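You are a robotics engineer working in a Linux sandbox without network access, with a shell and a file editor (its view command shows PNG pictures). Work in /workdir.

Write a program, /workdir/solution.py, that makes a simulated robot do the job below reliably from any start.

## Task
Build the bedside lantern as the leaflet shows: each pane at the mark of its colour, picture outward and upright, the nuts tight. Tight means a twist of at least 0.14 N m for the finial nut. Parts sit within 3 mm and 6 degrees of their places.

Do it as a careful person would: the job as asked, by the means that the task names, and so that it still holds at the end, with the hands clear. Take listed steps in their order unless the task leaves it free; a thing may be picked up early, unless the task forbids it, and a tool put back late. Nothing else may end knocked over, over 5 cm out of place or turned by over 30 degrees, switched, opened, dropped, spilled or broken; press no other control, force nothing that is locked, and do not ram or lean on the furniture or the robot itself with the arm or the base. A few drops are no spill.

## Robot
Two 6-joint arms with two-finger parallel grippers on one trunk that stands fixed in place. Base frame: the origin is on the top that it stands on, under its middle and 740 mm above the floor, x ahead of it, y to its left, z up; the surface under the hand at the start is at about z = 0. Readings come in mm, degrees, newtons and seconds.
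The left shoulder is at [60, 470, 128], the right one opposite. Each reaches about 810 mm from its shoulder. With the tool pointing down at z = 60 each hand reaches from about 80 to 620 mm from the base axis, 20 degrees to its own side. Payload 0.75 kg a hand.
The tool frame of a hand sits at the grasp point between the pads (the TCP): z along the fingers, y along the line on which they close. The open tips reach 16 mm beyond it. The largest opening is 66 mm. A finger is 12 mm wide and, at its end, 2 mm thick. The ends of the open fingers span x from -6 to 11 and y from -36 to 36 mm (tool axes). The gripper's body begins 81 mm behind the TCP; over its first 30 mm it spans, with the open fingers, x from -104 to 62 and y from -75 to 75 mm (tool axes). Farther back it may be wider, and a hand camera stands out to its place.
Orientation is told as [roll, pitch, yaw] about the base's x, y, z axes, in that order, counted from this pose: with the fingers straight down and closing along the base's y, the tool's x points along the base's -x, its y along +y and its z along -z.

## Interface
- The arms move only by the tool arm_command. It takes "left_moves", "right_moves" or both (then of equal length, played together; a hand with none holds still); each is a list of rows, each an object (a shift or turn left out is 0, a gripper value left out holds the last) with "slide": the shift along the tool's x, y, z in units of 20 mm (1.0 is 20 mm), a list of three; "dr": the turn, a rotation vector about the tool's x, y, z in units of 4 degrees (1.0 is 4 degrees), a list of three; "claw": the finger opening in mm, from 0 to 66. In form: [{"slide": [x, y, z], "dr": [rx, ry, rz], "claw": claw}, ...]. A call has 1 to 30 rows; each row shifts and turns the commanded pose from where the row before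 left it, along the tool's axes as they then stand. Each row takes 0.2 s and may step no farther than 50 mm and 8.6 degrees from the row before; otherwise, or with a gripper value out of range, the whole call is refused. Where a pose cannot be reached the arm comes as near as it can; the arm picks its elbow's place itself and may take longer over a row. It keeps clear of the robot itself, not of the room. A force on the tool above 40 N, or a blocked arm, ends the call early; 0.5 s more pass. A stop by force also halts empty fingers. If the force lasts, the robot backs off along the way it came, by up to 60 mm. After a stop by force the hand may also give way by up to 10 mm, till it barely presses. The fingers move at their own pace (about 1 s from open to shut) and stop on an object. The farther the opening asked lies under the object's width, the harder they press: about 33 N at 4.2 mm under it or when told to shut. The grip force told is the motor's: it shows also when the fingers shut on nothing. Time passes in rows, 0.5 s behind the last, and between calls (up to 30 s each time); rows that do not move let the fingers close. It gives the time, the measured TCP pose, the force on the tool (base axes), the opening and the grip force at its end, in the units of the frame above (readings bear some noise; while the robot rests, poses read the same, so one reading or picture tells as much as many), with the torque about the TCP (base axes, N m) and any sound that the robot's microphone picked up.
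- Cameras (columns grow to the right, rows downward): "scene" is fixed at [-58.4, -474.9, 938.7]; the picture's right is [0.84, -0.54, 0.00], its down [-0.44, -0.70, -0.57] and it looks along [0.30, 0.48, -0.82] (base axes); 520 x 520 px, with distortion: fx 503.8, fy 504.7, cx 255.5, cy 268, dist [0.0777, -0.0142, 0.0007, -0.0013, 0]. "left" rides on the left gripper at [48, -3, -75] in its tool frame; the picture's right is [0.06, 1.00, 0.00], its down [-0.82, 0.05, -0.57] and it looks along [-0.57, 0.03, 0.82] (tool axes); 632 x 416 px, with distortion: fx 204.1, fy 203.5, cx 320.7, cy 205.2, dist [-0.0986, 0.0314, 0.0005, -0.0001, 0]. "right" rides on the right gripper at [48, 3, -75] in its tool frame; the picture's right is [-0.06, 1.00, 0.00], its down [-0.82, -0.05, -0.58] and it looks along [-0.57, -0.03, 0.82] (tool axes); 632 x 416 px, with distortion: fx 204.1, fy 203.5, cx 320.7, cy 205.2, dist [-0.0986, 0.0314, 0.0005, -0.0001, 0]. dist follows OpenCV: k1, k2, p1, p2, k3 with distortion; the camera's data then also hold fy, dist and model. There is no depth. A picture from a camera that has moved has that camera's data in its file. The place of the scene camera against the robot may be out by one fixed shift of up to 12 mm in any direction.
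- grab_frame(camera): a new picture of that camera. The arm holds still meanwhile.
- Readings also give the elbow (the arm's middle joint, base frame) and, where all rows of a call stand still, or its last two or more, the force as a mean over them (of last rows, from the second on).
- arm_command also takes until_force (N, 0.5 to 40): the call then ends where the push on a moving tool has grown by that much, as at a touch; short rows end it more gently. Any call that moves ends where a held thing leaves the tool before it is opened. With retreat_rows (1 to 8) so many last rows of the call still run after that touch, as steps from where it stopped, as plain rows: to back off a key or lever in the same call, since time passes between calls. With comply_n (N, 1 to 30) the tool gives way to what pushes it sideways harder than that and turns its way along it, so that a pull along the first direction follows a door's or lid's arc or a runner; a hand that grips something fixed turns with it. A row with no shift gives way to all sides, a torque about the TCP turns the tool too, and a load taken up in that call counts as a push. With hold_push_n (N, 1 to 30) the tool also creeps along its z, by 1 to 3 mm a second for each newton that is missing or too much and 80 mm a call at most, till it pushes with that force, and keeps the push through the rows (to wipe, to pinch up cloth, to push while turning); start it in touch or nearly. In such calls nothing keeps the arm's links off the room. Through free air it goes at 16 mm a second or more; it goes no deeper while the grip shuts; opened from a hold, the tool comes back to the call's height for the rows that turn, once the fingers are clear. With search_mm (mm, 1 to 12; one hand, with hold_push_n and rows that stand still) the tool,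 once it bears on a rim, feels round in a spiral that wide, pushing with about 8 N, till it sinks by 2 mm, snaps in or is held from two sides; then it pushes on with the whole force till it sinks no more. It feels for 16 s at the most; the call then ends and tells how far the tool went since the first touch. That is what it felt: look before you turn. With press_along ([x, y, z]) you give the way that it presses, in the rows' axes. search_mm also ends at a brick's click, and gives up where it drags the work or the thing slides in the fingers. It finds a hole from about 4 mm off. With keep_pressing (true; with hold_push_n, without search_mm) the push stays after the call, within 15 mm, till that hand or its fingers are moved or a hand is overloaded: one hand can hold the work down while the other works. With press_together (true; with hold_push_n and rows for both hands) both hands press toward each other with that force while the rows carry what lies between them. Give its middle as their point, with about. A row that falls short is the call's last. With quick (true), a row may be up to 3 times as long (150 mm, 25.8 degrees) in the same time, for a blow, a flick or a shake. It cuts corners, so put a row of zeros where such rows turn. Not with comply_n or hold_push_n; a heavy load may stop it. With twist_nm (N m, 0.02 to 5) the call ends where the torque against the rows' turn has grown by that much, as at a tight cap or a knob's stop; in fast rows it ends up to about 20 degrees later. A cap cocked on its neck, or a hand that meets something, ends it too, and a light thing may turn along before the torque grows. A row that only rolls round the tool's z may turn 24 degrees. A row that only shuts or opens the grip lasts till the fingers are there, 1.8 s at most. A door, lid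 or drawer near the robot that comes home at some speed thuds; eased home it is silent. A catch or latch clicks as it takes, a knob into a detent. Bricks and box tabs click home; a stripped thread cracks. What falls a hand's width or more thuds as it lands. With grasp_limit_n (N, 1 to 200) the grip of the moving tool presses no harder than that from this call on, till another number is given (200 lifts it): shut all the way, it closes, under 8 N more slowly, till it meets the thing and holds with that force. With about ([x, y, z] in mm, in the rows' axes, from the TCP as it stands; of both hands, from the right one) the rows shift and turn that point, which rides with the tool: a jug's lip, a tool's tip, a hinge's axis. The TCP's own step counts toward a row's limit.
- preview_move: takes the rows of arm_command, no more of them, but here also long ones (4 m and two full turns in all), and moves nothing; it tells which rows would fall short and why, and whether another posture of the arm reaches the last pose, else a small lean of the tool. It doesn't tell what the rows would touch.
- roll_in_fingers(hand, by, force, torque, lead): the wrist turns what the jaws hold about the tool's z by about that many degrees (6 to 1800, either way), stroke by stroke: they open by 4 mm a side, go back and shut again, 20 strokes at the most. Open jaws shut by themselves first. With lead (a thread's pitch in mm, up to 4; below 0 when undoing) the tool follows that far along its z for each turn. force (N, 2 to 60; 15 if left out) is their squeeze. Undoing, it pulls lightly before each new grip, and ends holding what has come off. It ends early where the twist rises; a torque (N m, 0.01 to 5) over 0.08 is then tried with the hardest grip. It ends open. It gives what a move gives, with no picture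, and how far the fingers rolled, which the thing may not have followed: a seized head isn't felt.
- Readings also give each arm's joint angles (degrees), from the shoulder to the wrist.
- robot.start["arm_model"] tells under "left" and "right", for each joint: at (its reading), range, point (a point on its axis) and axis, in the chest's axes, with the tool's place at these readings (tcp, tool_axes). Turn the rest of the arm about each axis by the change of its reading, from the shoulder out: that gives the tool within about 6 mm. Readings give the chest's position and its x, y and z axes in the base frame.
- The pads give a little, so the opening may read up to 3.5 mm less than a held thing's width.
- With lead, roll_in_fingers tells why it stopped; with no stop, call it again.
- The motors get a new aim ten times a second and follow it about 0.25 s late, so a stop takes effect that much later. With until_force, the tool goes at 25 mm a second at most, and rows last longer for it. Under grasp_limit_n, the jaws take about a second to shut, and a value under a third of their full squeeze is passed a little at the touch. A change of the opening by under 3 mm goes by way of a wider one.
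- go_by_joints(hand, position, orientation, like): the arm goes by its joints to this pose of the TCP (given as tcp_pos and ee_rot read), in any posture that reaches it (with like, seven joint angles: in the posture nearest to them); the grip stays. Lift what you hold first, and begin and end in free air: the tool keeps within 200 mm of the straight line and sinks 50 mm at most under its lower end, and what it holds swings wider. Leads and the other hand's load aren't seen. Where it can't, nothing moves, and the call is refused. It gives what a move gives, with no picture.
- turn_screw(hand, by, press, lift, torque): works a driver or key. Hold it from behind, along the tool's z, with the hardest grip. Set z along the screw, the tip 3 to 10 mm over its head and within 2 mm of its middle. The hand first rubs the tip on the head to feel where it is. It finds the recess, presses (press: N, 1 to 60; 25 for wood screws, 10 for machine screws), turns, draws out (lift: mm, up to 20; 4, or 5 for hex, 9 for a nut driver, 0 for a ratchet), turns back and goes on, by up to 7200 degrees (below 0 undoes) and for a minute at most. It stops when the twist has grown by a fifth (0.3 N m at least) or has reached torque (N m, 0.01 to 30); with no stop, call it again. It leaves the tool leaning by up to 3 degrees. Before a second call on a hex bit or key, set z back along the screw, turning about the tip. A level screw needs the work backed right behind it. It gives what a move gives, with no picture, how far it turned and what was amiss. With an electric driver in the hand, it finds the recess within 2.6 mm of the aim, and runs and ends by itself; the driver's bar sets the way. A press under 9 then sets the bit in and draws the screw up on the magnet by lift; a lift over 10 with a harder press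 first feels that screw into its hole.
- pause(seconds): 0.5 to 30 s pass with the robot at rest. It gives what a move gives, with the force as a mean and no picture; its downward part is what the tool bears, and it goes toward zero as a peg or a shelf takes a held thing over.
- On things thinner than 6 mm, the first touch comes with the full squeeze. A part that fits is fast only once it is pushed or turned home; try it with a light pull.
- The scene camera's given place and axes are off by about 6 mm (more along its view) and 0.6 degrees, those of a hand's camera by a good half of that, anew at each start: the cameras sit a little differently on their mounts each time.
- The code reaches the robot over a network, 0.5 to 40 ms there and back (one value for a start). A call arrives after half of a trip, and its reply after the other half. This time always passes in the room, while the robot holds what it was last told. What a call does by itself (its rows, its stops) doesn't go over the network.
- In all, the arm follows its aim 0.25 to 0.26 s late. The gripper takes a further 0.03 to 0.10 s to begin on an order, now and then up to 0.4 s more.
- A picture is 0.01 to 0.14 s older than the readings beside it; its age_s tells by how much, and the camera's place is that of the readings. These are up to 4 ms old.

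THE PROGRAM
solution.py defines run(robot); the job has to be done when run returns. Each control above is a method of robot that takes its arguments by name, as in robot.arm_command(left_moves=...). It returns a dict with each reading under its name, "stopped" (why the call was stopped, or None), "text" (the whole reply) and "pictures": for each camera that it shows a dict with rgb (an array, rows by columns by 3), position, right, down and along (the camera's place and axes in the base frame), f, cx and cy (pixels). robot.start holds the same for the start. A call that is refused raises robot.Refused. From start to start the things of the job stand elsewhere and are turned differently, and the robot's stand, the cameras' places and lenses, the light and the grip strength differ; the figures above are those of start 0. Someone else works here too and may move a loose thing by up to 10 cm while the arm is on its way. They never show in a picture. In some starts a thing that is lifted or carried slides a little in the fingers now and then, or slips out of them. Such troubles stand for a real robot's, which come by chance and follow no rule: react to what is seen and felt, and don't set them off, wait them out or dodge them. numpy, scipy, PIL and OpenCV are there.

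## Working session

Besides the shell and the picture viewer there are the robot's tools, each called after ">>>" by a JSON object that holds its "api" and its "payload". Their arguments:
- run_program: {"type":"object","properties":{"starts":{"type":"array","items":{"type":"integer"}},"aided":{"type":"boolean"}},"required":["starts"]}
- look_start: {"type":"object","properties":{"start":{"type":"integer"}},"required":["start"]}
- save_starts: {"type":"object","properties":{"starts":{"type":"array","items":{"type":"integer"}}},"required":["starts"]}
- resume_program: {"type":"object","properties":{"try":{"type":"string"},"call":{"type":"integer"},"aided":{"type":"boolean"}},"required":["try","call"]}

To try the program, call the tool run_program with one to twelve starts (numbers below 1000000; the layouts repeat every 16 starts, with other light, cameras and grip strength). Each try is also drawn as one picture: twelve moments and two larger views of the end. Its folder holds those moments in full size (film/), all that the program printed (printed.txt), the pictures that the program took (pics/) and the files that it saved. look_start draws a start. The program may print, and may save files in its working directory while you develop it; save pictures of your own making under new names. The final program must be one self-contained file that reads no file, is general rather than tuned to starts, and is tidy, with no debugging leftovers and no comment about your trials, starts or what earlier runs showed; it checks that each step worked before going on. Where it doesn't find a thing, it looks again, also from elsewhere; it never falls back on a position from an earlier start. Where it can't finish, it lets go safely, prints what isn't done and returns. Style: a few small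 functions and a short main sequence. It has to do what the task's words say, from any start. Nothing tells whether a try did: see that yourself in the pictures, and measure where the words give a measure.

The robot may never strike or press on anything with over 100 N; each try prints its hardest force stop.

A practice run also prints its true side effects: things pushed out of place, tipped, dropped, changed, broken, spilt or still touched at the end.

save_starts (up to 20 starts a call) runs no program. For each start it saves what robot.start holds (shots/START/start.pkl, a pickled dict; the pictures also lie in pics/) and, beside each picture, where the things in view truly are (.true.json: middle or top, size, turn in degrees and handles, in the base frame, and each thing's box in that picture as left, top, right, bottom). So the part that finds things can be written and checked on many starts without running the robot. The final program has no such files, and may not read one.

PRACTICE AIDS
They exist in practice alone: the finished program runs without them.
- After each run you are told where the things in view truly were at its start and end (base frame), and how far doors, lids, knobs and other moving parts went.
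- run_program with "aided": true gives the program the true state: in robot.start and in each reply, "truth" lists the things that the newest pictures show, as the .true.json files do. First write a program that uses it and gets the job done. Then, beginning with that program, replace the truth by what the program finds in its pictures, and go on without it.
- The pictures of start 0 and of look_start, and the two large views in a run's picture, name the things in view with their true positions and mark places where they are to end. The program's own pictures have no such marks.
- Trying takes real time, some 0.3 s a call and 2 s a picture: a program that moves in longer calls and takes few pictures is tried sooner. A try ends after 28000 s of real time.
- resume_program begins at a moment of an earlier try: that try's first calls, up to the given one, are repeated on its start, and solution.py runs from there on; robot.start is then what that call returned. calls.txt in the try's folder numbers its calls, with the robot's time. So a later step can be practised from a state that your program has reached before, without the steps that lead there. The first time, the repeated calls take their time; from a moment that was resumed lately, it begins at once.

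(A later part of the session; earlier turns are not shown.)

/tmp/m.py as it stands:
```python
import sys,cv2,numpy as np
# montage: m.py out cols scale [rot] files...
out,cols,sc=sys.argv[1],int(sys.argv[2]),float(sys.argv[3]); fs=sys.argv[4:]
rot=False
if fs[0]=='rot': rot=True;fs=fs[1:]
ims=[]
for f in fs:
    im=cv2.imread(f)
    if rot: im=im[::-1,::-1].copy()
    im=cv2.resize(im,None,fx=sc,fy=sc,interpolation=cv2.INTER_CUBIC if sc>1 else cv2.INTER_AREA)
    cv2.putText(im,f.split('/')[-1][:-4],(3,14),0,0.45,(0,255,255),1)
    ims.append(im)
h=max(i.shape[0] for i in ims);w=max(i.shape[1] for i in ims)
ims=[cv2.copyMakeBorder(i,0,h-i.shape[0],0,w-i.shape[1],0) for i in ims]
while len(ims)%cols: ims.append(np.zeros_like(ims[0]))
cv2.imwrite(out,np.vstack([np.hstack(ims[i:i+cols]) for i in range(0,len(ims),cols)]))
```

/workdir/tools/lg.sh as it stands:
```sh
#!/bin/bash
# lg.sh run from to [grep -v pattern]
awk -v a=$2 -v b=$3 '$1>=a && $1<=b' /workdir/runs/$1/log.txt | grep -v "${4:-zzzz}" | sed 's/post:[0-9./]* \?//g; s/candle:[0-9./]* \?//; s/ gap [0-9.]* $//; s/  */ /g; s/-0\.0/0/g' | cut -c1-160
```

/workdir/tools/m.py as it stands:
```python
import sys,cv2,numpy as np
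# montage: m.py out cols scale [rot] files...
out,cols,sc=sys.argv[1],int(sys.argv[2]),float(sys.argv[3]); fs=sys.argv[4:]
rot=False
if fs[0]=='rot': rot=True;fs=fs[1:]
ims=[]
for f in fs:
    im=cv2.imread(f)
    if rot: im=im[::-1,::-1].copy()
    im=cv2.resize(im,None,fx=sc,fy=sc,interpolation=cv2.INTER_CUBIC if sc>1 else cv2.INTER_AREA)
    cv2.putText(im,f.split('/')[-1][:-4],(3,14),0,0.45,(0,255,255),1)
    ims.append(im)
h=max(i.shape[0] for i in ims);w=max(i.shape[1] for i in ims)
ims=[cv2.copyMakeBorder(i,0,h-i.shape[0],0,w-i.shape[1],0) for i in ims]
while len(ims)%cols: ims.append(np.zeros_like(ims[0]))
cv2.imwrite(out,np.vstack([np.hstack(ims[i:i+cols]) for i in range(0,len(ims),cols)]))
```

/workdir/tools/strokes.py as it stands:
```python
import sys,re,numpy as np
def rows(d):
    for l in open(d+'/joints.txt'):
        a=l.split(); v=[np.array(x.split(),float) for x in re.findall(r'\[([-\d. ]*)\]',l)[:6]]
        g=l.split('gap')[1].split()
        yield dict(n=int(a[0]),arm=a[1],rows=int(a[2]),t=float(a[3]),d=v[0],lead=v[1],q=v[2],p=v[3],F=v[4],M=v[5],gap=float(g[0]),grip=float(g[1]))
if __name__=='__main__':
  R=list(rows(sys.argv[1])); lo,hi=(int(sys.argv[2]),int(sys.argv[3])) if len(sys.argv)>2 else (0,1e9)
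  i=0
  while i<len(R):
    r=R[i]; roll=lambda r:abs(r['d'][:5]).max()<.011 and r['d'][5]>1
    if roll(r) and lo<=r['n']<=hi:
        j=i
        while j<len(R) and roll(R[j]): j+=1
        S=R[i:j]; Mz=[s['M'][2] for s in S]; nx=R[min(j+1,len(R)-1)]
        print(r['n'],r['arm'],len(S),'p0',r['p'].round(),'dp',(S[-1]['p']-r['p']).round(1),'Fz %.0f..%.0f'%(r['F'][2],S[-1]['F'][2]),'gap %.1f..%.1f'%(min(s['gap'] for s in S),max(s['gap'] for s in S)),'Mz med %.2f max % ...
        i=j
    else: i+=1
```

```bash
cd /workdir; for s in 1 2 3 4 5 7 8 10 13 14 15; do echo "== $s"; grep -E '(INSERTED|NOTIN) nut depth 3.5|MISHAP in (new_stroke|tighten|take_hold|check_hold|set_down)|TIGHTEN' runs/040_start$s/log.txt | grep -v 'MISHAP in tighten the nut is not' | sed 's/nut depth 3.5//; s/ gap.*true/ true/; s/-0\.0/0/g' | cut -c1-120; done
```

```text
== 1
885 INSERTED  at [-0.7 -0.1 0.8] [-0.6 0.9 -0.1] true[201 218 172]y-95.0t0 d[-2 -4 0]
1000 TIGHTEN l t 961.6 true[191 228 168]y165.0t0 d[-4 -4 2]
1104 INSERTED  at [-1.4 0.9 0.9] [-0.4 0.3 0.1] true[303 229 172]y-40.0t0 d[-3 -3 1]
1216 TIGHTEN l t 1196.5 true[304 233 168]y-132.0t0 d[-4 -3 2]
1318 INSERTED  at [-0.1 -0.4 0.2] [-0.4 0.6 0.2] true[190 128 172]y18.0t0 d[-5 -3 1]
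1433 TIGHTEN l t 1426.9 true[183 128 168]y-68.0t0 d[-6 -4 1]
1575 INSERTED  at [-0.1 0.1 0.4] [-0.2 1.0 -0.3] true[291 121 172]y94.0t0 d[-4 -7 1]
1718 TIGHTEN l t 1773.5 true[313 155 167]y-123.0t0 d[-2 -6 1]
== 2
844 INSERTED  at [-0.9 -0.4 0.6] [0.4 0.2 0.5] true[209 -39 174]y-51.0t5 d[5 4 1]
987 TIGHTEN r t 959.4 true[181 -36 168]y-111.0t0 d[1 3 -0]
1031 INSERTED  at [-0.2 0.2 1.8] [-0.2 1.0 0.0] true[286 -49 172]y-49.0t0 d[2 3 -2]
1136 TIGHTEN r t 1117.8 true[285 -51 168]y-169.0t0 d[2 3 0]
1224 INSERTED  at [0.5 -1.3 0.5] [-0.1 0.3 0.3] true[191 73 172]y-29.0t0 d[4 3 -1]
1255 MISHAP in new_stroke the nut is not between the fingers
1392 TIGHTEN l t 1437.3 true[222 78 167]y34.0t0 d[2 4 -1]
1484 INSERTED  at [0.2 -0.7 1.2] [-0.6 1.8 0.0] true[327 44 172]y114.0t0 d[4 3 -1]
1591 TIGHTEN l t 1644.3 true[331 54 168]y24.0t0 d[3 4 1]
== 3
809 MISHAP in take_hold the blue pane is not where it was
972 INSERTED  at [0.4 0.1 1.3] [-0.4 -0.2 -0.2] true[184 -48 172]y-35.0t0 d[5 0 -1]
1108 MISHAP in new_stroke the nut is not between the fingers
1192 TIGHTEN r t 1181.6 true[151 -55 164]y-35.0t2 d[6 2 -0]
1239 INSERTED  at [0.6 0.5 -0.8] [-0.4 0.5 0.1] true[256 -40 172]y-165.0t1 d[6 1 0]
1364 TIGHTEN r t 1355.7 true[267 -48 168]y105.0t1 d[7 1 -0]
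1452 INSERTED  at [1.1 1.0 0.2] [-1.0 0.5 0] true[268 59 172]y155.0t1 d[6 1 0]
1572 TIGHTEN l t 1574.5 true[272 64 167]y61.0t1 d[8 2 -0]
1662 INSERTED  at [0.9 0.5 2.0] [0.1 0.2 0.0] true[163 64 169]y-9.0t1 d[5 1 -2]
1765 TIGHTEN l t 1779.1 true[148 65 165]y-130.0t1 d[6 1 1]
== 4
487 MISHAP in set_down the post does not go in
1099 MISHAP in set_down the post does not go in
1632 MISHAP in take_hold the red pane is not where it was
1719 MISHAP in take_hold the blue pane is not where it was
1890 INSERTED  at [-1.0 -0.9 -1.2] [-0.1 0.0 0.2] true[165 -45 170]y167.0t1 d[-4 -2 1]
2052 TIGHTEN r t 1802.9 true[139 -50 165]y76.0t1 d[-11 -2 -0]
2145 NOTIN  at [7.4 1.7 0.2] [0.1 2.1 0] true[262 -50 170]y114.0t31 d[-4 -2 -2]
2172 NOTIN  at [2.6 2.7 5.4] [-1.6 0.1 2.9] true[253 -53 172]y114.0t33 d[-2 -2 -5]
2197 NOTIN  at [1.9 1.7 4.9] [0.3 2.0 2.1] true[252 -58 172]y110.0t29 d[-2 -1 -5]
2217 INSERTED  at [2.3 0.4 2.7] [-0.5 0.4 0.1] true[253 -60 172]y107.0t31 d[-1 -0 -3]
2225 MISHAP in new_stroke the nut is not between the fingers
== 5
877 NOTIN  at [0.6 2.4 3.3] [-0.2 1.0 0.5] true[166 -33 175]y67.0t1 d[-7 -0 -1]
904 INSERTED  at [-1.2 -0.3 -0.7] [-0.8 0.2 0.0] true[164 -37 172]y66.0t0 d[-7 -2 -0]
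1040 TIGHTEN r t 972.5 true[157 -47 167]y70.0t0 d[-9 -3 -1]
1096 INSERTED  at [-0.9 0.1 -0.2] [0.0 1.1 -0.2] true[267 -44 172]y50.0t0 d[-6 -3 0]
1230 TIGHTEN r t 1164.5 true[272 -51 167]y-79.0t0 d[-7 -4 -0]
1314 INSERTED  at [-0.7 -0.1 0.6] [-0.1 0.2 0.1] true[165 61 172]y-20.0t0 d[-6 -3 -1]
1427 TIGHTEN l t 1372.5 true[156 70 168]y-127.0t0 d[-7 -1 -0]
1520 INSERTED  at [-0.5 0.7 -0.1] [-1.0 1.2 -0.2] true[263 62 172]y-15.0t0 d[-6 -5 1]
1657 TIGHTEN l t 1605.5 true[269 70 168]y-118.0t0 d[-6 -3 1]
== 7
779 INSERTED  at [0.1 -0.5 -0.2] [0.8 0.4 0.0] true[179 -60 172]y-27.0t0 d[-4 -0 -0]
914 TIGHTEN r t 886.1 true[160 -70 168]y-108.0t0 d[-11 -2 0]
961 INSERTED  at [-0.2 -0.1 2.3] [-0.1 2.0 0.1] true[277 -53 175]y123.0t1 d[-0 0 1]
972 MISHAP in new_stroke the nut is not between the fingers
== 8
834 INSERTED  at [0.2 0.3 2.3] [0.0 0.9 1.0] true[207 -58 172]y-91.0t0 d[3 -0 -3]
924 MISHAP in new_stroke the nut is not between the fingers
986 MISHAP in new_stroke the nut is not between the fingers
1110 MISHAP in new_stroke the nut is not between the fingers
1154 MISHAP in new_stroke the nut is not between the fingers
1193 MISHAP in new_stroke the nut is not between the fingers
1229 MISHAP in new_stroke the nut is not between the fingers
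1278 MISHAP in new_stroke the nut is not between the fingers
1364 MISHAP in new_stroke the nut is not between the fingers
== 10
740 MISHAP in set_down the blue pane does not go in
1251 INSERTED  at [1.6 -0.3 0.9] [-0.8 -0.4 -0.1] true[179 -35 171]y56.0t0 d[1 -0 -2]
1362 TIGHTEN r t 1225.2 true[165 -39 167]y-59.0t0 d[-1 1 -1]
1405 INSERTED  at [1.0 0.3 -0.2] [-0.7 0.2 -0.1] true[268 -69 172]y-83.0t0 d[1 -0 0]
1538 TIGHTEN r t 1401.3 true[261 -74 168]y-162.0t0 d[1 -1 1]
1625 INSERTED  at [0.7 -0.4 0.6] [0.3 0.8 0.0] true[189 64 172]y110.0t0 d[1 -1 -1]
1737 TIGHTEN l t 1607.0 true[188 75 168]y7.0t0 d[1 1 -0]
1832 INSERTED  at [0.3 0 1.8] [-0.4 2.1 0.2] true[293 36 172]y-169.0t0 d[2 -1 -1]
1941 TIGHTEN l t 1822.5 true[298 38 167]y69.0t0 d[1 -0 -0]
== 13
803 INSERTED  at [-2.1 -0.9 -1.4] [-0.3 0.3 0.7] true[179 -49 170]y173.0t1 d[5 -3 1]
934 MISHAP in new_stroke the nut is not between the fingers
994 TIGHTEN r t 950.4 true[145 -55 165]y27.0t1 d[6 -2 0]
1045 INSERTED  at [-1.5 -0.2 0.2] [-0.1 1.1 -0.6] true[255 -51 172]y-18.0t1 d[6 -2 -1]
1155 TIGHTEN r t 1116.6 true[270 -56 167]y-122.0t1 d[8 -3 -1]
1297 INSERTED  at [-0.9 -0.7 -0.1] [0.1 0.2 0.1] true[271 52 172]y-43.0t1 d[6 -2 -0]
1453 MISHAP in new_stroke the nut is not between the fingers
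1485 TIGHTEN l t 1511.2 true[295 28 167]y-44.0t0 d[7 -2 -0]
1585 INSERTED  at [-0.6 0.2 -0.5] [-0.2 0.3 0.1] true[189 52 172]y40.0t1 d[7 -2 1]
1605 MISHAP in new_stroke the nut is not between the fingers
1685 TIGHTEN l t 1757.4 true[167 41 165]y-152.0t1 d[7 -3 0]
1698 MISHAP in take_hold the roof is not where it was
== 14
1196 NOTIN  at [-6.9 1.1 1.3] [-1.3 1.0 0.5] true[183 -22 173]y59.0t6 d[0 -1 -0]
1221 INSERTED  at [1.0 -0.1 -0.2] [0.3 -0.2 -0.2] true[180 -28 172]y66.0t0 d[0 -2 -1]
1366 TIGHTEN r t 1237.6 true[170 -29 167]y50.0t0 d[-0 -2 -1]
1418 INSERTED  at [0.9 0.3 -0.3] [-0.3 0.7 -0.1] true[268 -78 172]y37.0t1 d[0 -2 -0]
1447 MISHAP in new_stroke the nut is not between the fingers
1550 MISHAP in new_stroke the nut is not between the fingers
1641 TIGHTEN r t 1599.6 true[262 -97 167]y-62.0t0 d[0 -3 1]
1691 INSERTED  at [-1.0 0.1 1.1] [-1.0 2.0 -0.4] true[369 -70 172]y-39.0t0 d[-0 -3 -1]
1876 TIGHTEN r t 1830.4 true[375 -92 167]y-63.0t0 d[0 -5 -0]
== 15
790 INSERTED  at [-0.4 -0.8 0.7] [-0.2 0.0 0.2] true[177 -57 170]y36.0t1 d[-1 -2 -0]
944 TIGHTEN r t 891.6 true[167 -71 165]y-121.0t1 d[-1 -2 0]
1000 INSERTED  at [0.7 1.0 2.4] [0.1 1.9 0.6] true[274 -62 175]y-35.0t2 d[-2 -2 1]
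1021 MISHAP in new_stroke the nut is not between the fingers
1078 INSERTED  at [1.8 1.4 1.5] [-0.4 1.3 0.5] true[287 -74 172]y-85.0t1 d[-1 -3 -0]
1220 TIGHTEN r t 1197.5 true[284 -82 167]y-104.0t1 d[1 -3 1]
1275 INSERTED  at [0.5 0.4 0.1] [0.0 1.8 0.2] true[177 32 170]y35.0t1 d[-1 -1 1]
1359 MISHAP in new_stroke the nut is not between the fingers
1461 MISHAP in new_stroke the nut is not between the fingers
1545 TIGHTEN l t 1616.7 true[154 22 164]y-3.0t2 d[1 -3 0]
1605 INSERTED  at [1.2 1.3 -0.3] [0.5 2.2 -0.4] true[261 -14 172]y-179.0t1 d[0 -2 1]
1757 TIGHTEN r t 1821.2 true[263 -20 169]y160.0t2 d[0 -2 1]
```

```bash
cd /workdir; python3 tools/strokes.py runs/040_start8 | head -50; tools/lg.sh 040_start8 830 1000 | head -90
```

```text
836 r 1 p0 [202. -58. 179.] dp [0. 0. 0.] Fz 2..2 gap 19.1..19.1 Mz med 0.02 max 0.02 last 0.02 back [1. 1. 0.]
844 r 1 p0 [198. -58. 178.] dp [0. 0. 0.] Fz -0..-0 gap 18.8..18.8 Mz med 0.02 max 0.02 last 0.02 back [ 4. -1. -0.]
851 r 1 p0 [188. -57. 178.] dp [0. 0. 0.] Fz 4..4 gap 18.2..18.2 Mz med 0.04 max 0.04 last 0.04 back [ 3. -2. -2.]
859 r 1 p0 [188. -56. 177.] dp [0. 0. 0.] Fz 1..1 gap 17.8..17.8 Mz med 0.00 max 0.00 last 0.0 back [ 6. -2.  1.]
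865 r 22 p0 [190. -63. 178.] dp [-6.5  1.4  0. ] Fz -2..-0 gap 18.2..18.2 Mz med 0.03 max 0.09 last 0.04 0.06 0.03 0.03 back [ 5. -1.  0.]
893 r 22 p0 [182. -62. 179.] dp [-6.7  1.6  0.6] Fz -0..0 gap 18.2..18.2 Mz med 0.03 max 0.09 last 0.07 0.01 0.09 0.04 back [ 5.  3. -1.]
953 r 1 p0 [169. -65. 173.] dp [0. 0. 0.] Fz -6..-6 gap 18.5..18.5 Mz med 0.00 max 0.00 last 0.0 back [-0.  0.  1.]
964 r 1 p0 [159. -64. 175.] dp [0. 0. 0.] Fz -0..-0 gap 13.9..13.9 Mz med 0.33 max 0.33 last 0.33 back [ 4. -2.  0.]
1066 r 1 p0 [127. -75. 171.] dp [0. 0. 0.] Fz -1..-1 gap 16.5..16.5 Mz med 0.52 max 0.52 last 0.52 back [ 6. -2.  1.]
1075 r 3 p0 [127. -83. 174.] dp [-0.1  0.1  0.2] Fz 0..0 gap 18.8..18.8 Mz med 0.29 max 0.29 last 0.29 0.29 0.2 back [ 3. -0. -2.]
1084 r 2 p0 [125. -83. 171.] dp [-0.5 -0.5  0.1] Fz 0..0 gap 17.8..18.2 Mz med 0.46 max 0.49 last 0.44 0.49 back [ 1. -1.  0.]
1092 r 10 p0 [124. -84. 172.] dp [-8.8  0.9  1.5] Fz -0..2 gap 0.3..18.8 Mz med 0.24 max 0.35 last 0.2 0.23 0.26 -0.03 back [4. 1. 1.]
1137 r 1 p0 [ 148. -104.  171.] dp [0. 0. 0.] Fz 1..1 gap 17.8..17.8 Mz med 0.39 max 0.39 last 0.39 back [ 5. -2.  0.]
1221 r 1 p0 [109. -50. 172.] dp [0. 0. 0.] Fz 1..1 gap 0.0..0.0 Mz med -0.01 max -0.01 last -0.01 back [ 9. -4.  3.]
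1258 l 1 p0 [116. -26. 172.] dp [0. 0. 0.] Fz -1..-1 gap 18.8..18.8 Mz med 0.26 max 0.26 last 0.26 back [-1. -1. -0.]
830 along -0.2 at [-0.1 -0.7 2.8] [0.0 0.9 1.0] F [-1 -2 16]
831 look r top frame:0.86/0.1 base:0.82/0.5
832 look l top frame:0.83/0.1 base:0.82/0.3 nut:0.54/0.1
834 look r nut:0.55/0.5
834 look l nut:0.60/0.1
834 CHECK_HOLD r t 802.4 gap 19.1 [202.3 -58.4 178.0] [1.6 0.4 -3.1 0.2 -1.1 0.1] true[207 -58 172]y-91.0t0 d[3 -0 -3]
834 INSERTED nut depth 3.5 at [0.2 0.3 2.3] [0.0 0.9 1.0] true[207 -58 172]y-91.0t0 d[3 -0 -3]
834 SET_DOWN r t 802.4 gap 19.1 [202.3 -58.4 178.0] [1.6 0.4 -3.1 0.2 -1.1 0.1] true[207 -58 172]y-91.0t0 d[3 -0 -3]
840 look r base:0.69/1.2 nut:0.54/2.1
842 steer 2 moves, left [0.2 0.4 -8.1 0.2 -0.9 -0.4]
843 NEW_STROKE r t 815.9 gap 18.8 [201.5 -58.8 178.7] [55.6 55.3 150.7 0.1 -0.1 30.0] true[206 -58 171]y-46.0t0 d[4 -0 -2]
847 look r base:0.65/5.8 nut:0.61/8.4
849 steer 2 moves, left [-0.5 0.4 -7.4 1.8 -1.3 -0.1]
850 NEW_STROKE r t 827.6 gap 18.8 [193.6 -58.3 178.1] [55.5 55.4 150.6 0.0 0.1 30.0] true[198 -57 170]y-6.0t0 d[3 -0 -2]
855 look r base:0.37/0.0 nut:0.24/0.0
857 steer 2 moves, left [-0.2 -0.1 -7.7 0.1 1.2 -0.2]
858 NEW_STROKE r t 840.5 gap 17.8 [187.5 -54.3 176.7] [55.0 55.0 148.9 0.0 0.0 30.0] true[189 -56 170]y35.0t0 d[-6 0 -1]
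862 look r base:0.75/6.3 nut:0.41/7.1
863 steer 1 moves, left [0.2 -0.6 -8.8 0.4 -2.2 -0.6]
864 NEW_STROKE r t 851.5 gap 18.2 [189.8 -62.6 178.0] [55.4 55.8 149.2 0 0.3 30.0] true[194 -62 169]y74.0t0 d[3 -0 -2]
889 look r base:0.71/6.4 nut:0.48/9.3
891 steer 2 moves, left [0.0 -0.1 -11.0 1.6 -1.1 -0.2]
892 NEW_STROKE r t 876.1 gap 18.2 [181.8 -62.0 179.2] [55.7 55.8 148.1 0 0.1 30.0] true[185 -61 168]y115.0t0 d[2 0 -2]
918 look r base:0.39/0.0 nut:0.26/0.0
923 steer 5 moves, left [1.1 -0.3 -10.2 -0.8 0.1 -0.2]
924 MISHAP in new_stroke the nut is not between the fingers
924 MISHAP in tighten the nut is not between the fingers
928 RELEASE r t 908.7 gap 35.6 [178.3 -57.2 222.6] [55.0 55.0 146.6 0.0 0.0 30.0] true[173 -60 166]y-157.0t1 d[-10 0 -2]
928 BACK_OFF r t 908.7 gap 35.6 [178.3 -57.2 222.6] [55.0 55.0 146.6 0.0 0.0 30.0] true[173 -60 166]y-157.0t1 d[-10 0 -2]
935 look l base:0.81/2.1
935 look l base:0.81/2.4
935 look l base:0.78/0.2
935 INSPECT base True [217.2 -2.3 8.3] tilt 1 true[219 -2 85]y100.0t1 d[3 0 -0]
942 look r nut:0.69/1.1
942 look r nut:0.97/1.2
942 look r nut:0.76/0.4
942 INSPECT nut True [169.1 -65.3 154.3] tilt 0 true[173 -66 166]y-176.0t1 d[4 -1 -0]
942 PLAN nut [169 -65 154] right lean 0 effort [0, 33] to [170 -66 158] last 0.6 s
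944 look r base:0.78/1.1 roof:0.66/4.3
944 look r nut:0.75/1.6
947 look r base:0.71/0.2 roof:0.73/1.0
947 look r nut:0.78/0.9
948 steer 0 moves, left [0.1 0.4 -7.2 -0.1 -0.1 -0.2]
950 steer 1 moves, left [0.5 -0.3 0 0.4 0.1 -0.2]
951 TAKE_HOLD r t 950.1 gap 18.5 [167.6 -66.3 173.1] [-1.5 0.0 -1.6 0.0 -0.3 0.0] true[173 -66 166]y-176.0t1 d[4 0 -2]
956 look r base:0.50/5.8 nut:0.27/4.5
962 steer 5 moves, left [0.4 1.0 -8.8 0.6 -1.0 0.1]
963 NEW_STROKE r t 963.5 gap 18.5 [166.0 -67.7 174.9] [55.0 55.0 148.4 0.0 0.0 45.0] true[170 -73 165]y156.0t1 d[5 -7 -3]
967 look r base:0.49/5.6 nut:0.34/7.9
968 steer 1 moves, left [-0.1 0.6 -10.3 1.1 -1.0 -0.2]
969 NEW_STROKE r t 974.6 gap 17.2 [161.5 -68.6 176.0] [55.0 55.0 148.4 0.0 0.0 45.0] true[162 -75 165]y-119.0t1 d[4 -9 -3]
970 STOPPED right stopped in row 4 (right hand): the held thing left the tool; the commanded pose is now the measured one
974 look r base:0.43/5.6 nut:0.35/7.1
975 steer 1 moves, left [0.3 0.4 -8.0 3.0 -2.3 -0.3]
976 NEW_STROKE r t 982.0 gap 17.2 [153.1 -69.3 173.5] [55.0 55.0 148.4 0.0 0.0 45.0] true[155 -77 164]y-121.0t1 d[4 -10 -3]
977 STOPPED right stopped in row 6 (right hand): the held thing left the tool; the commanded pose is now the measured one
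983 look r base:0.16/0.0 nut:0.19/0.0
985 steer 2 moves, left [0.3 0.7 -10.7 0.4 -0.6 0.0]
986 MISHAP in new_stroke the nut is not between the fingers
986 MISHAP in tighten the nut is not between the fingers
990 RELEASE r t 997.1 gap 36.0 [148.0 -68.4 221.8] [55.0 55.0 148.4 0.0 0.0 45.0] true[137 -71 164]y-158.0t2 d[-14 -4 -3]
990 BACK_OFF r t 997.1 gap 36.0 [148.0 -68.4 221.8] [55.0 55.0 148.4 0.0 0.0 45.0] true[137 -71 164]y-158.0t2 d[-14 -4 -3]
991 go_by_joints right None clock 997.9
997 INSPECT base False [201.6 -6.2 7.9] tilt 1 true[199 -31 85]y83.0t2 d[-1 -25 0]
```

```bash
cd /workdir; awk '$1>=858 && $1<=925' runs/040_start8/joints.txt | sed 's/-0\.00/0/g; s/0\.00/0/g' | cut -c1-170
```

```text
858 r 3 840.5 d [0 0 0 0 0 0] lead [-0.80 -1.36 -0.50 -0.22 0.26 0.13] q [74 26 70 -3 82 -160] p [187.5 -54.3 176.7] F [0 6 -0] M [-0.14 0.01 -0.02] gap 17.8 32.4
859 r 15 844.0 d [0 0 0 0 0 319.73] lead [-0.58 -1.20 -0.65 -0.32 0 0.55] q [74 26 70 -3 82 159] p [188.1 -55.6 177.1] F [0 3 1] M [-0.24 0.10 0] gap 17.8 32.8
860 r 3 845.5 d [0 0 0 0 0 0] lead [-0.04 -1.17 -0.62 -0.12 -0.01 0.17] q [73 26 70 -4 82 160] p [192.7 -57.0 177.5] F [1 2 -0] M [-0.12 0.10 -0.01] gap 35.6 0.0
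861 r 15 849.1 d [0 0 0 0 0 -320] lead [0.12 -1.13 -0.62 -0.03 0.26 -0.75] q [73 26 70 -4 82 -159] p [194.6 -57.2 177.8] F [0 2 0] M [-0.07 0.06 -0.01] gap 35.6 0.1
863 r 2 850.1 d [0 -0.06 -0.03 1.05 2.20 -0.13] lead [0.16 -1.20 -0.59 0.05 0.45 -0.22] q [73 26 70 -3 84 -160] p [189.8 -62.5 177.9] F [0 1 -1] M [0.14 -0.12 0.03] gap 3
864 r 3 851.5 d [0 0 0 0 0 0] lead [0.16 -1.18 -0.60 0.05 0.44 -0.22] q [73 26 70 -3 84 -160] p [189.8 -62.6 178.0] F [0 4 0] M [-0.03 0.05 -0.01] gap 18.2 33.6
865 r 1 852.2 d [0 0 0 0 0 15.00] lead [0.16 -1.14 -0.65 0.05 0.51 0.47] q [73 26 70 -3 84 -146] p [189.8 -62.9 178.0] F [0 -2 -2] M [0.22 -0.16 0.03] gap 18.2 33.1
866 r 1 853.0 d [0 0 0 0 0 15.00] lead [0.14 -1.19 -0.60 0.03 0.45 0.56] q [73 26 70 -3 84 -131] p [189.5 -63.1 177.9] F [1 4 1] M [-0.14 -0.05 0.02] gap 18.2 33.1
867 r 1 853.7 d [0 0 0 0 0 15.00] lead [0.14 -1.19 -0.59 -0.02 0.51 0.57] q [73 26 70 -3 84 -116] p [189.3 -63.0 177.9] F [-0 1 -0] M [0.10 -0.10 0.03] gap 18.2 32.5
868 r 1 854.5 d [0 0 0 0 0 15.00] lead [0.16 -1.18 -0.61 -0.05 0.54 0.71] q [73 26 70 -3 84 -101] p [189.2 -63.2 177.9] F [0 -1 -1] M [0.25 -0.19 0.05] gap 18.2 32.9
869 r 1 855.2 d [0 0 0 0 0 15.00] lead [0.15 -1.15 -0.65 0.03 0.67 0.60] q [73 26 70 -3 84 -86] p [189.1 -63.2 177.9] F [1 2 -0] M [0.13 -0.18 0.05] gap 18.2 33.0
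870 r 1 855.9 d [0 0 0 0 0 15.00] lead [0.20 -1.14 -0.68 -0.02 0.64 0.58] q [73 26 70 -3 84 -71] p [189.0 -63.6 177.9] F [-0 -1 -0] M [0.20 -0.22 0.03] gap 18.2 32.7
871 r 1 856.7 d [0 0 0 0 0 15.00] lead [0.26 -1.19 -0.64 0.05 0.55 0.63] q [73 26 70 -3 84 -56] p [189.3 -63.9 177.7] F [0 -2 0] M [0.25 -0.16 0.04] gap 18.2 32.8
872 r 1 857.4 d [0 0 0 0 0 15.00] lead [0.30 -1.16 -0.69 0.04 0.64 0.57] q [73 26 70 -3 84 -41] p [189.3 -63.8 177.7] F [1 3 0] M [0.12 -0.23 0.02] gap 18.2 33.2
873 r 1 858.1 d [0 0 0 0 0 15.00] lead [0.30 -1.18 -0.66 0.12 0.50 0.35] q [73 26 70 -3 84 -25] p [189.1 -64.0 177.7] F [0 -3 -2] M [0.25 -0.23 0.01] gap 18.2 33.0
874 r 1 858.9 d [0 0 0 0 0 15.00] lead [0.29 -1.15 -0.69 0.17 0.53 0.52] q [73 26 70 -3 84 -11] p [189.0 -63.9 177.7] F [1 -0 0] M [-0.04 -0.08 0.01] gap 18.2 33.0
875 r 1 859.6 d [0 0 0 0 0 15.00] lead [0.29 -1.20 -0.62 0.21 0.45 0.31] q [73 26 70 -3 84 5] p [189.0 -63.7 177.8] F [3 6 -0] M [-0.12 -0.02 0.01] gap 18.2 33.1
876 r 1 860.4 d [0 0 0 0 0 15.00] lead [0.30 -1.19 -0.62 0.23 0.43 0.30] q [73 26 70 -3 84 20] p [189.1 -63.5 177.8] F [1 1 -0] M [0.21 -0.25 0.03] gap 18.2 32.7
877 r 1 861.1 d [0 0 0 0 0 15.00] lead [0.32 -1.17 -0.66 0.21 0.43 0.51] q [73 26 70 -3 84 34] p [189.1 -63.3 177.8] F [0 -1 -0] M [0.21 -0.18 0.01] gap 18.2 33.2
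878 r 1 861.9 d [0 0 0 0 0 15.00] lead [0.27 -1.21 -0.60 0.16 0.30 0.27] q [73 26 70 -3 84 50] p [188.5 -63.0 177.8] F [1 4 -0] M [0.10 -0.08 0.05] gap 18.2 32.9
879 r 1 862.6 d [0 0 0 0 0 15.00] lead [0.19 -1.18 -0.59 0.11 0.22 0.51] q [73 26 70 -3 84 64] p [187.9 -62.8 178.0] F [-1 2 0] M [0.08 -0.10 0.09] gap 18.2 33.0
880 r 1 863.3 d [0 0 0 0 0 15.00] lead [0.01 -1.17 -0.64 0.01 0.25 0.36] q [73 26 70 -3 84 80] p [186.5 -62.2 177.8] F [-0 1 0] M [0.11 -0.15 0.09] gap 18.2 33.1
881 r 1 864.1 d [0 0 0 0 0 15.00] lead [-0.09 -1.19 -0.62 -0.01 0.17 0.57] q [73 26 70 -3 84 94] p [185.9 -61.9 177.8] F [-2 -5 0] M [0.31 -0.14 0.07] gap 18.2 33.0
882 r 1 864.8 d [0 0 0 0 0 15.00] lead [-0.13 -1.18 -0.59 -0.09 0.09 0.55] q [73 26 70 -3 84 109] p [185.6 -61.8 178.0] F [-2 -4 1] M [0.18 -0.08 0.07] gap 18.2 33.7
883 r 1 865.6 d [0 0 0 0 0 15.00] lead [-0.28 -1.21 -0.56 -0.15 0.01 0.42] q [73 26 70 -2 84 124] p [184.6 -61.5 177.9] F [-2 -2 1] M [0.21 -0.23 0.04] gap 18.2 32.7
884 r 1 866.3 d [0 0 0 0 0 15.00] lead [-0.34 -1.17 -0.60 -0.29 0.03 0.67] q [73 26 70 -2 84 139] p [184.0 -61.5 178.1] F [-1 -0 1] M [0.11 -0.19 0.06] gap 18.2 33.3
885 r 1 867.2 d [0 0 0 0 0 15.00] lead [-0.46 -1.16 -0.64 -0.25 0.05 0.14] q [74 26 70 -2 84 155] p [183.4 -61.5 178.0] F [-2 3 1] M [-0.11 -0.09 0.03] gap 18.2 33.3
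886 r 1 867.9 d [0 0 0 0 0 5.13] lead [-0.45 -1.16 -0.63 -0.34 0.03 0.29] q [74 26 70 -2 84 160] p [183.3 -61.5 178.0] F [-2 -1 -0] M [0.07 -0.10 0.03] gap 18.2 32.8
887 r 3 869.2 d [0 0 0 0 0 0] lead [-0.03 -1.18 -0.56 -0.25 0.33 -0.01] q [73 26 70 -2 84 160] p [187.0 -61.3 178.2] F [2 4 1] M [-0.11 0.10 0] gap 36.0 0.1
888 r 15 872.8 d [0 0 0 0 0 -320] lead [0.03 -1.09 -0.62 -0.18 0.33 -0.49] q [73 26 70 -2 84 -160] p [188.0 -62.6 178.5] F [1 1 -2] M [0.09 0.01 0.01] gap 36.0 0.0
890 r 2 873.8 d [0.01 0 -0.06 1.86 0.45 -0.27] lead [0.04 -1.04 -0.73 0.33 0.33 -0.20] q [73 26 70 -1 84 -160] p [183.6 -62.7 179.0] F [2 3 -0] M [-0.09 -0.07 0.01] gap 3
891 r 1 874.6 d [0 0.02 -0.04 0.44 0.02 0.56] lead [0.06 -1.10 -0.66 0.32 0.25 0.13] q [73 26 70 -1 85 -160] p [182.3 -62.1 179.1] F [0 0 -2] M [-0.13 -0.04 0.02] gap 36.
892 r 3 876.1 d [0 0 0 0 0 0] lead [0.11 -1.01 -0.76 0.04 0.37 0.01] q [73 26 70 -0 84 -160] p [181.8 -62.0 179.2] F [-0 0 1] M [-0.05 -0.08 0.03] gap 18.2 33.4
893 r 1 876.9 d [0 0 0 0 0 15.00] lead [0.09 -1.05 -0.69 0.05 0.33 0.38] q [73 26 70 -0 84 -145] p [181.6 -62.2 179.3] F [-1 0 -0] M [-0.08 0.09 0.02] gap 18.2 32.8
894 r 1 877.6 d [0 0 0 0 0 15.00] lead [0.04 -1.09 -0.65 0.01 0.37 0.23] q [73 26 70 -0 84 -130] p [181.1 -62.2 179.2] F [-1 -1 -0] M [0.07 0.03 0.04] gap 18.2 32.9
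895 r 1 878.4 d [0 0 0 0 0 15.00] lead [-0.03 -1.03 -0.72 0.07 0.56 0.36] q [73 26 70 -0 84 -115] p [180.7 -62.2 179.3] F [-1 -1 -0] M [0.10 0.05 0.03] gap 18.2 33.2
896 r 1 879.1 d [0 0 0 0 0 15.00] lead [-0.01 -1.03 -0.70 0.08 0.43 0.19] q [73 26 70 -0 84 -100] p [180.5 -62.9 179.4] F [0 0 0] M [-0.02 0.04 0.07] gap 18.2 33.3
897 r 1 879.9 d [0 0 0 0 0 15.00] lead [-0.01 -1.02 -0.71 0.08 0.63 0.29] q [73 26 70 -0 84 -85] p [180.3 -62.5 179.4] F [1 -0 -1] M [0.26 -0.09 0.04] gap 18.2 32.4
898 r 1 880.7 d [0 0 0 0 0 15.00] lead [0.06 -1.03 -0.68 0.11 0.50 0.55] q [73 26 70 -0 84 -70] p [180.4 -63.1 179.6] F [-1 -3 -2] M [0.40 -0.08 0.03] gap 18.2 33.4
899 r 1 881.4 d [0 0 0 0 0 15.00] lead [0.13 -1.02 -0.64 0.06 0.61 0.43] q [73 26 70 -0 84 -55] p [180.4 -62.7 179.9] F [2 4 0] M [0.14 -0.15 0.03] gap 18.2 33.0
900 r 1 882.2 d [0 0 0 0 0 15.00] lead [0.16 -0.97 -0.70 0.25 0.65 0.54] q [73 25 70 -1 84 -40] p [180.8 -63.0 179.9] F [1 0 -0] M [0.32 -0.18 0.02] gap 18.2 32.9
901 r 1 882.9 d [0 0 0 0 0 15.00] lead [0.25 -1.07 -0.62 0.25 0.59 0.33] q [73 26 70 -1 84 -25] p [181.1 -62.8 179.6] F [1 1 -0] M [0.07 -0.33 0.07] gap 18.2 33.2
902 r 1 883.7 d [0 0 0 0 0 15.00] lead [0.33 -1.03 -0.67 0.24 0.65 0.40] q [73 26 70 -1 84 -10] p [181.3 -62.6 179.6] F [2 3 -0] M [0.17 -0.32 0.06] gap 18.2 32.9
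903 r 1 884.4 d [0 0 0 0 0 15.00] lead [0.36 -1.04 -0.67 0.28 0.59 0.23] q [73 26 70 -1 84 5] p [181.3 -62.5 179.6] F [1 2 -1] M [0.20 -0.30 0.03] gap 18.2 32.6
904 r 1 885.1 d [0 0 0 0 0 15.00] lead [0.36 -1.01 -0.71 0.24 0.57 0.44] q [73 26 70 -1 84 20] p [181.0 -62.3 179.6] F [1 3 0] M [0.21 -0.30 0] gap 18.2 33.2
905 r 1 886.0 d [0 0 0 0 0 15.00] lead [0.39 -1.03 -0.67 0.11 0.38 0.38] q [73 26 70 -0 84 35] p [180.6 -62.2 179.7] F [0 1 -1] M [0.16 -0.05 0.02] gap 18.2 33.1
906 r 1 886.7 d [0 0 0 0 0 15.00] lead [0.24 -1.03 -0.69 0.01 0.36 0.24] q [73 26 70 -0 84 50] p [179.4 -61.5 179.6] F [2 5 1] M [-0.01 -0.15 0.03] gap 18.2 33.0
907 r 1 887.5 d [0 0 0 0 0 15.00] lead [0.09 -1.06 -0.66 -0.03 0.26 0.39] q [73 26 70 -0 85 65] p [178.3 -60.9 179.6] F [-1 -3 0] M [0.35 -0.07 0.03] gap 18.2 33.3
908 r 1 888.2 d [0 0 0 0 0 15.00] lead [0.01 -1.07 -0.58 0.03 0.05 0.50] q [73 26 70 -0 85 80] p [178.1 -60.9 179.9] F [-2 -6 0] M [0.32 -0.03 0.02] gap 18.2 32.8
909 r 1 888.9 d [0 0 0 0 0 15.00] lead [0 -1.02 -0.63 -0.07 -0.03 0.41] q [73 26 70 -0 85 95] p [178.0 -61.1 180.0] F [-2 -4 0] M [0.39 -0.07 0.03] gap 18.2 32.9
910 r 1 889.7 d [0 0 0 0 0 15.00] lead [-0.28 -1.02 -0.71 -0.06 0.05 0.53] q [73 26 70 -0 85 110] p [176.4 -60.4 179.6] F [-1 2 2] M [-0.01 0.05 0.04] gap 18.2 33.0
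911 r 1 890.4 d [0 0 0 0 0 15.00] lead [-0.28 -0.99 -0.74 -0.10 -0.07 0.53] q [73 26 70 -0 85 125] p [176.5 -60.9 179.6] F [-3 -1 1] M [0.10 0.03 0.07] gap 18.2 32.9
912 r 1 891.2 d [0 0 0 0 0 15.00] lead [-0.49 -1.02 -0.71 -0.10 -0.12 0.52] q [74 26 70 -0 85 140] p [175.5 -60.6 179.5] F [-2 -0 0] M [0.14 -0.09 0.01] gap 18.2 33.2
913 r 1 891.9 d [0 0 0 0 0 15.00] lead [-0.64 -0.98 -0.69 -0.08 -0.13 0.47] q [74 25 70 -0 85 155] p [174.8 -60.5 179.9] F [-2 -0 1] M [0 -0.07 0.09] gap 18.2 33.5
914 r 1 892.7 d [0 0 0 0 0 4.71] lead [-0.63 -0.99 -0.68 -0.13 -0.16 0.39] q [74 26 70 -0 85 160] p [174.9 -60.6 179.9] F [-2 -0 0] M [0.02 -0.06 0.04] gap 18.2 32.9
915 r 3 894.2 d [0 0 0 0 0 0] lead [-0.06 -0.98 -0.67 -0.01 0.08 -0.25] q [73 25 70 -0 85 160] p [179.6 -61.1 180.0] F [-0 -1 -1] M [-0.14 0.07 0.01] gap 36.3 0.1
916 r 1 895.0 d [1.29 -0.60 1.27 -3.01 -1.83 1.52] lead [0.09 -1.59 0.36 -0.87 -0.35 0.39] q [74 26 70 -2 83 161] p [179.6 -57.2 178.5] F [1 7 2] M [-0.16 0.14 0.02] gap 
917 r 15 898.5 d [0 0 0 0 0 -321.52] lead [0.08 -1.48 -0.22 -0.02 0.40 -0.82] q [74 25 71 -3 83 -159] p [182.9 -58.9 176.2] F [2 8 1] M [-0.18 0.01 -0.04] gap 36.0 0.0
919 r 1 899.4 d [0 0 0 0.02 0.90 0] lead [-0.10 -1.43 -0.30 0.03 0.57 -0.58] q [75 25 71 -3 83 -159] p [180.8 -61.3 176.2] F [0 4 -2] M [0.16 -0.09 -0.02] gap 36.3 1.5
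920 r 1 900.2 d [0 0.03 -0.01 -0.39 -0.21 0.49] lead [-0.10 -1.39 -0.29 -0.39 0.23 0.02] q [75 25 71 -3 83 -160] p [180.6 -61.6 176.4] F [-2 3 -3] M [0.15 0.05 0] gap 36.
921 r 1 900.9 d [0 0.04 -0.02 -0.41 -0.37 0.60] lead [-0.25 -1.40 -0.21 -0.49 -0.24 -0.07] q [75 25 71 -4 84 -159] p [180.6 -61.5 176.5] F [-0 3 -1] M [-0.09 0.11 -0.03] 
922 r 1 901.7 d [0 0.01 0.01 -0.40 -0.18 0.09] lead [-0.33 -1.38 -0.21 -0.66 -0.40 0.01] q [75 25 71 -4 84 -159] p [180.8 -61.6 176.6] F [-2 3 -2] M [-0.14 0.14 -0.01] ga
923 r 1 902.4 d [0 0.01 0 -0.34 -0.17 0.17] lead [-0.35 -1.28 -0.34 -0.56 0.06 0.16] q [75 25 71 -4 83 -159] p [182.5 -60.4 176.6] F [0 6 1] M [-0.10 0.13 0] gap 36.3 0.4
924 r 3 904.0 d [0 0 0 0 0 0] lead [-1.12 -1.21 -0.31 -0.33 0.46 -0.56] q [76 25 71 -5 82 -158] p [178.2 -57.6 177.4] F [-3 5 -0] M [0.07 -0.08 -0.02] gap 12.9 33.1
925 r 2 904.9 d [1.12 0.09 -0.19 0.33 -0.46 0.56] lead [0.02 -1.13 -0.47 -0.09 0.01 -0.17] q [76 25 71 -4 82 -158] p [178.1 -57.4 177.4] F [-1 -4 -1] M [0.19 0.03 0] gap 
```

```bash
cd /workdir; ls runs/040_start8/o08[4-9]* runs/040_start8/o09[0-2]*; cd runs/040_start8; python3 ../../tools/m.py /tmp/a.png 2 0.6 o0840r.jpg o0847r.jpg o0855r.jpg o0862r.jpg o0889r.jpg o0918r.jpg
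```

```text
runs/040_start8/o0840r.jpg
runs/040_start8/o0847r.jpg
runs/040_start8/o0855r.jpg
runs/040_start8/o0862r.jpg
runs/040_start8/o0889r.jpg
runs/040_start8/o0918r.jpg
```

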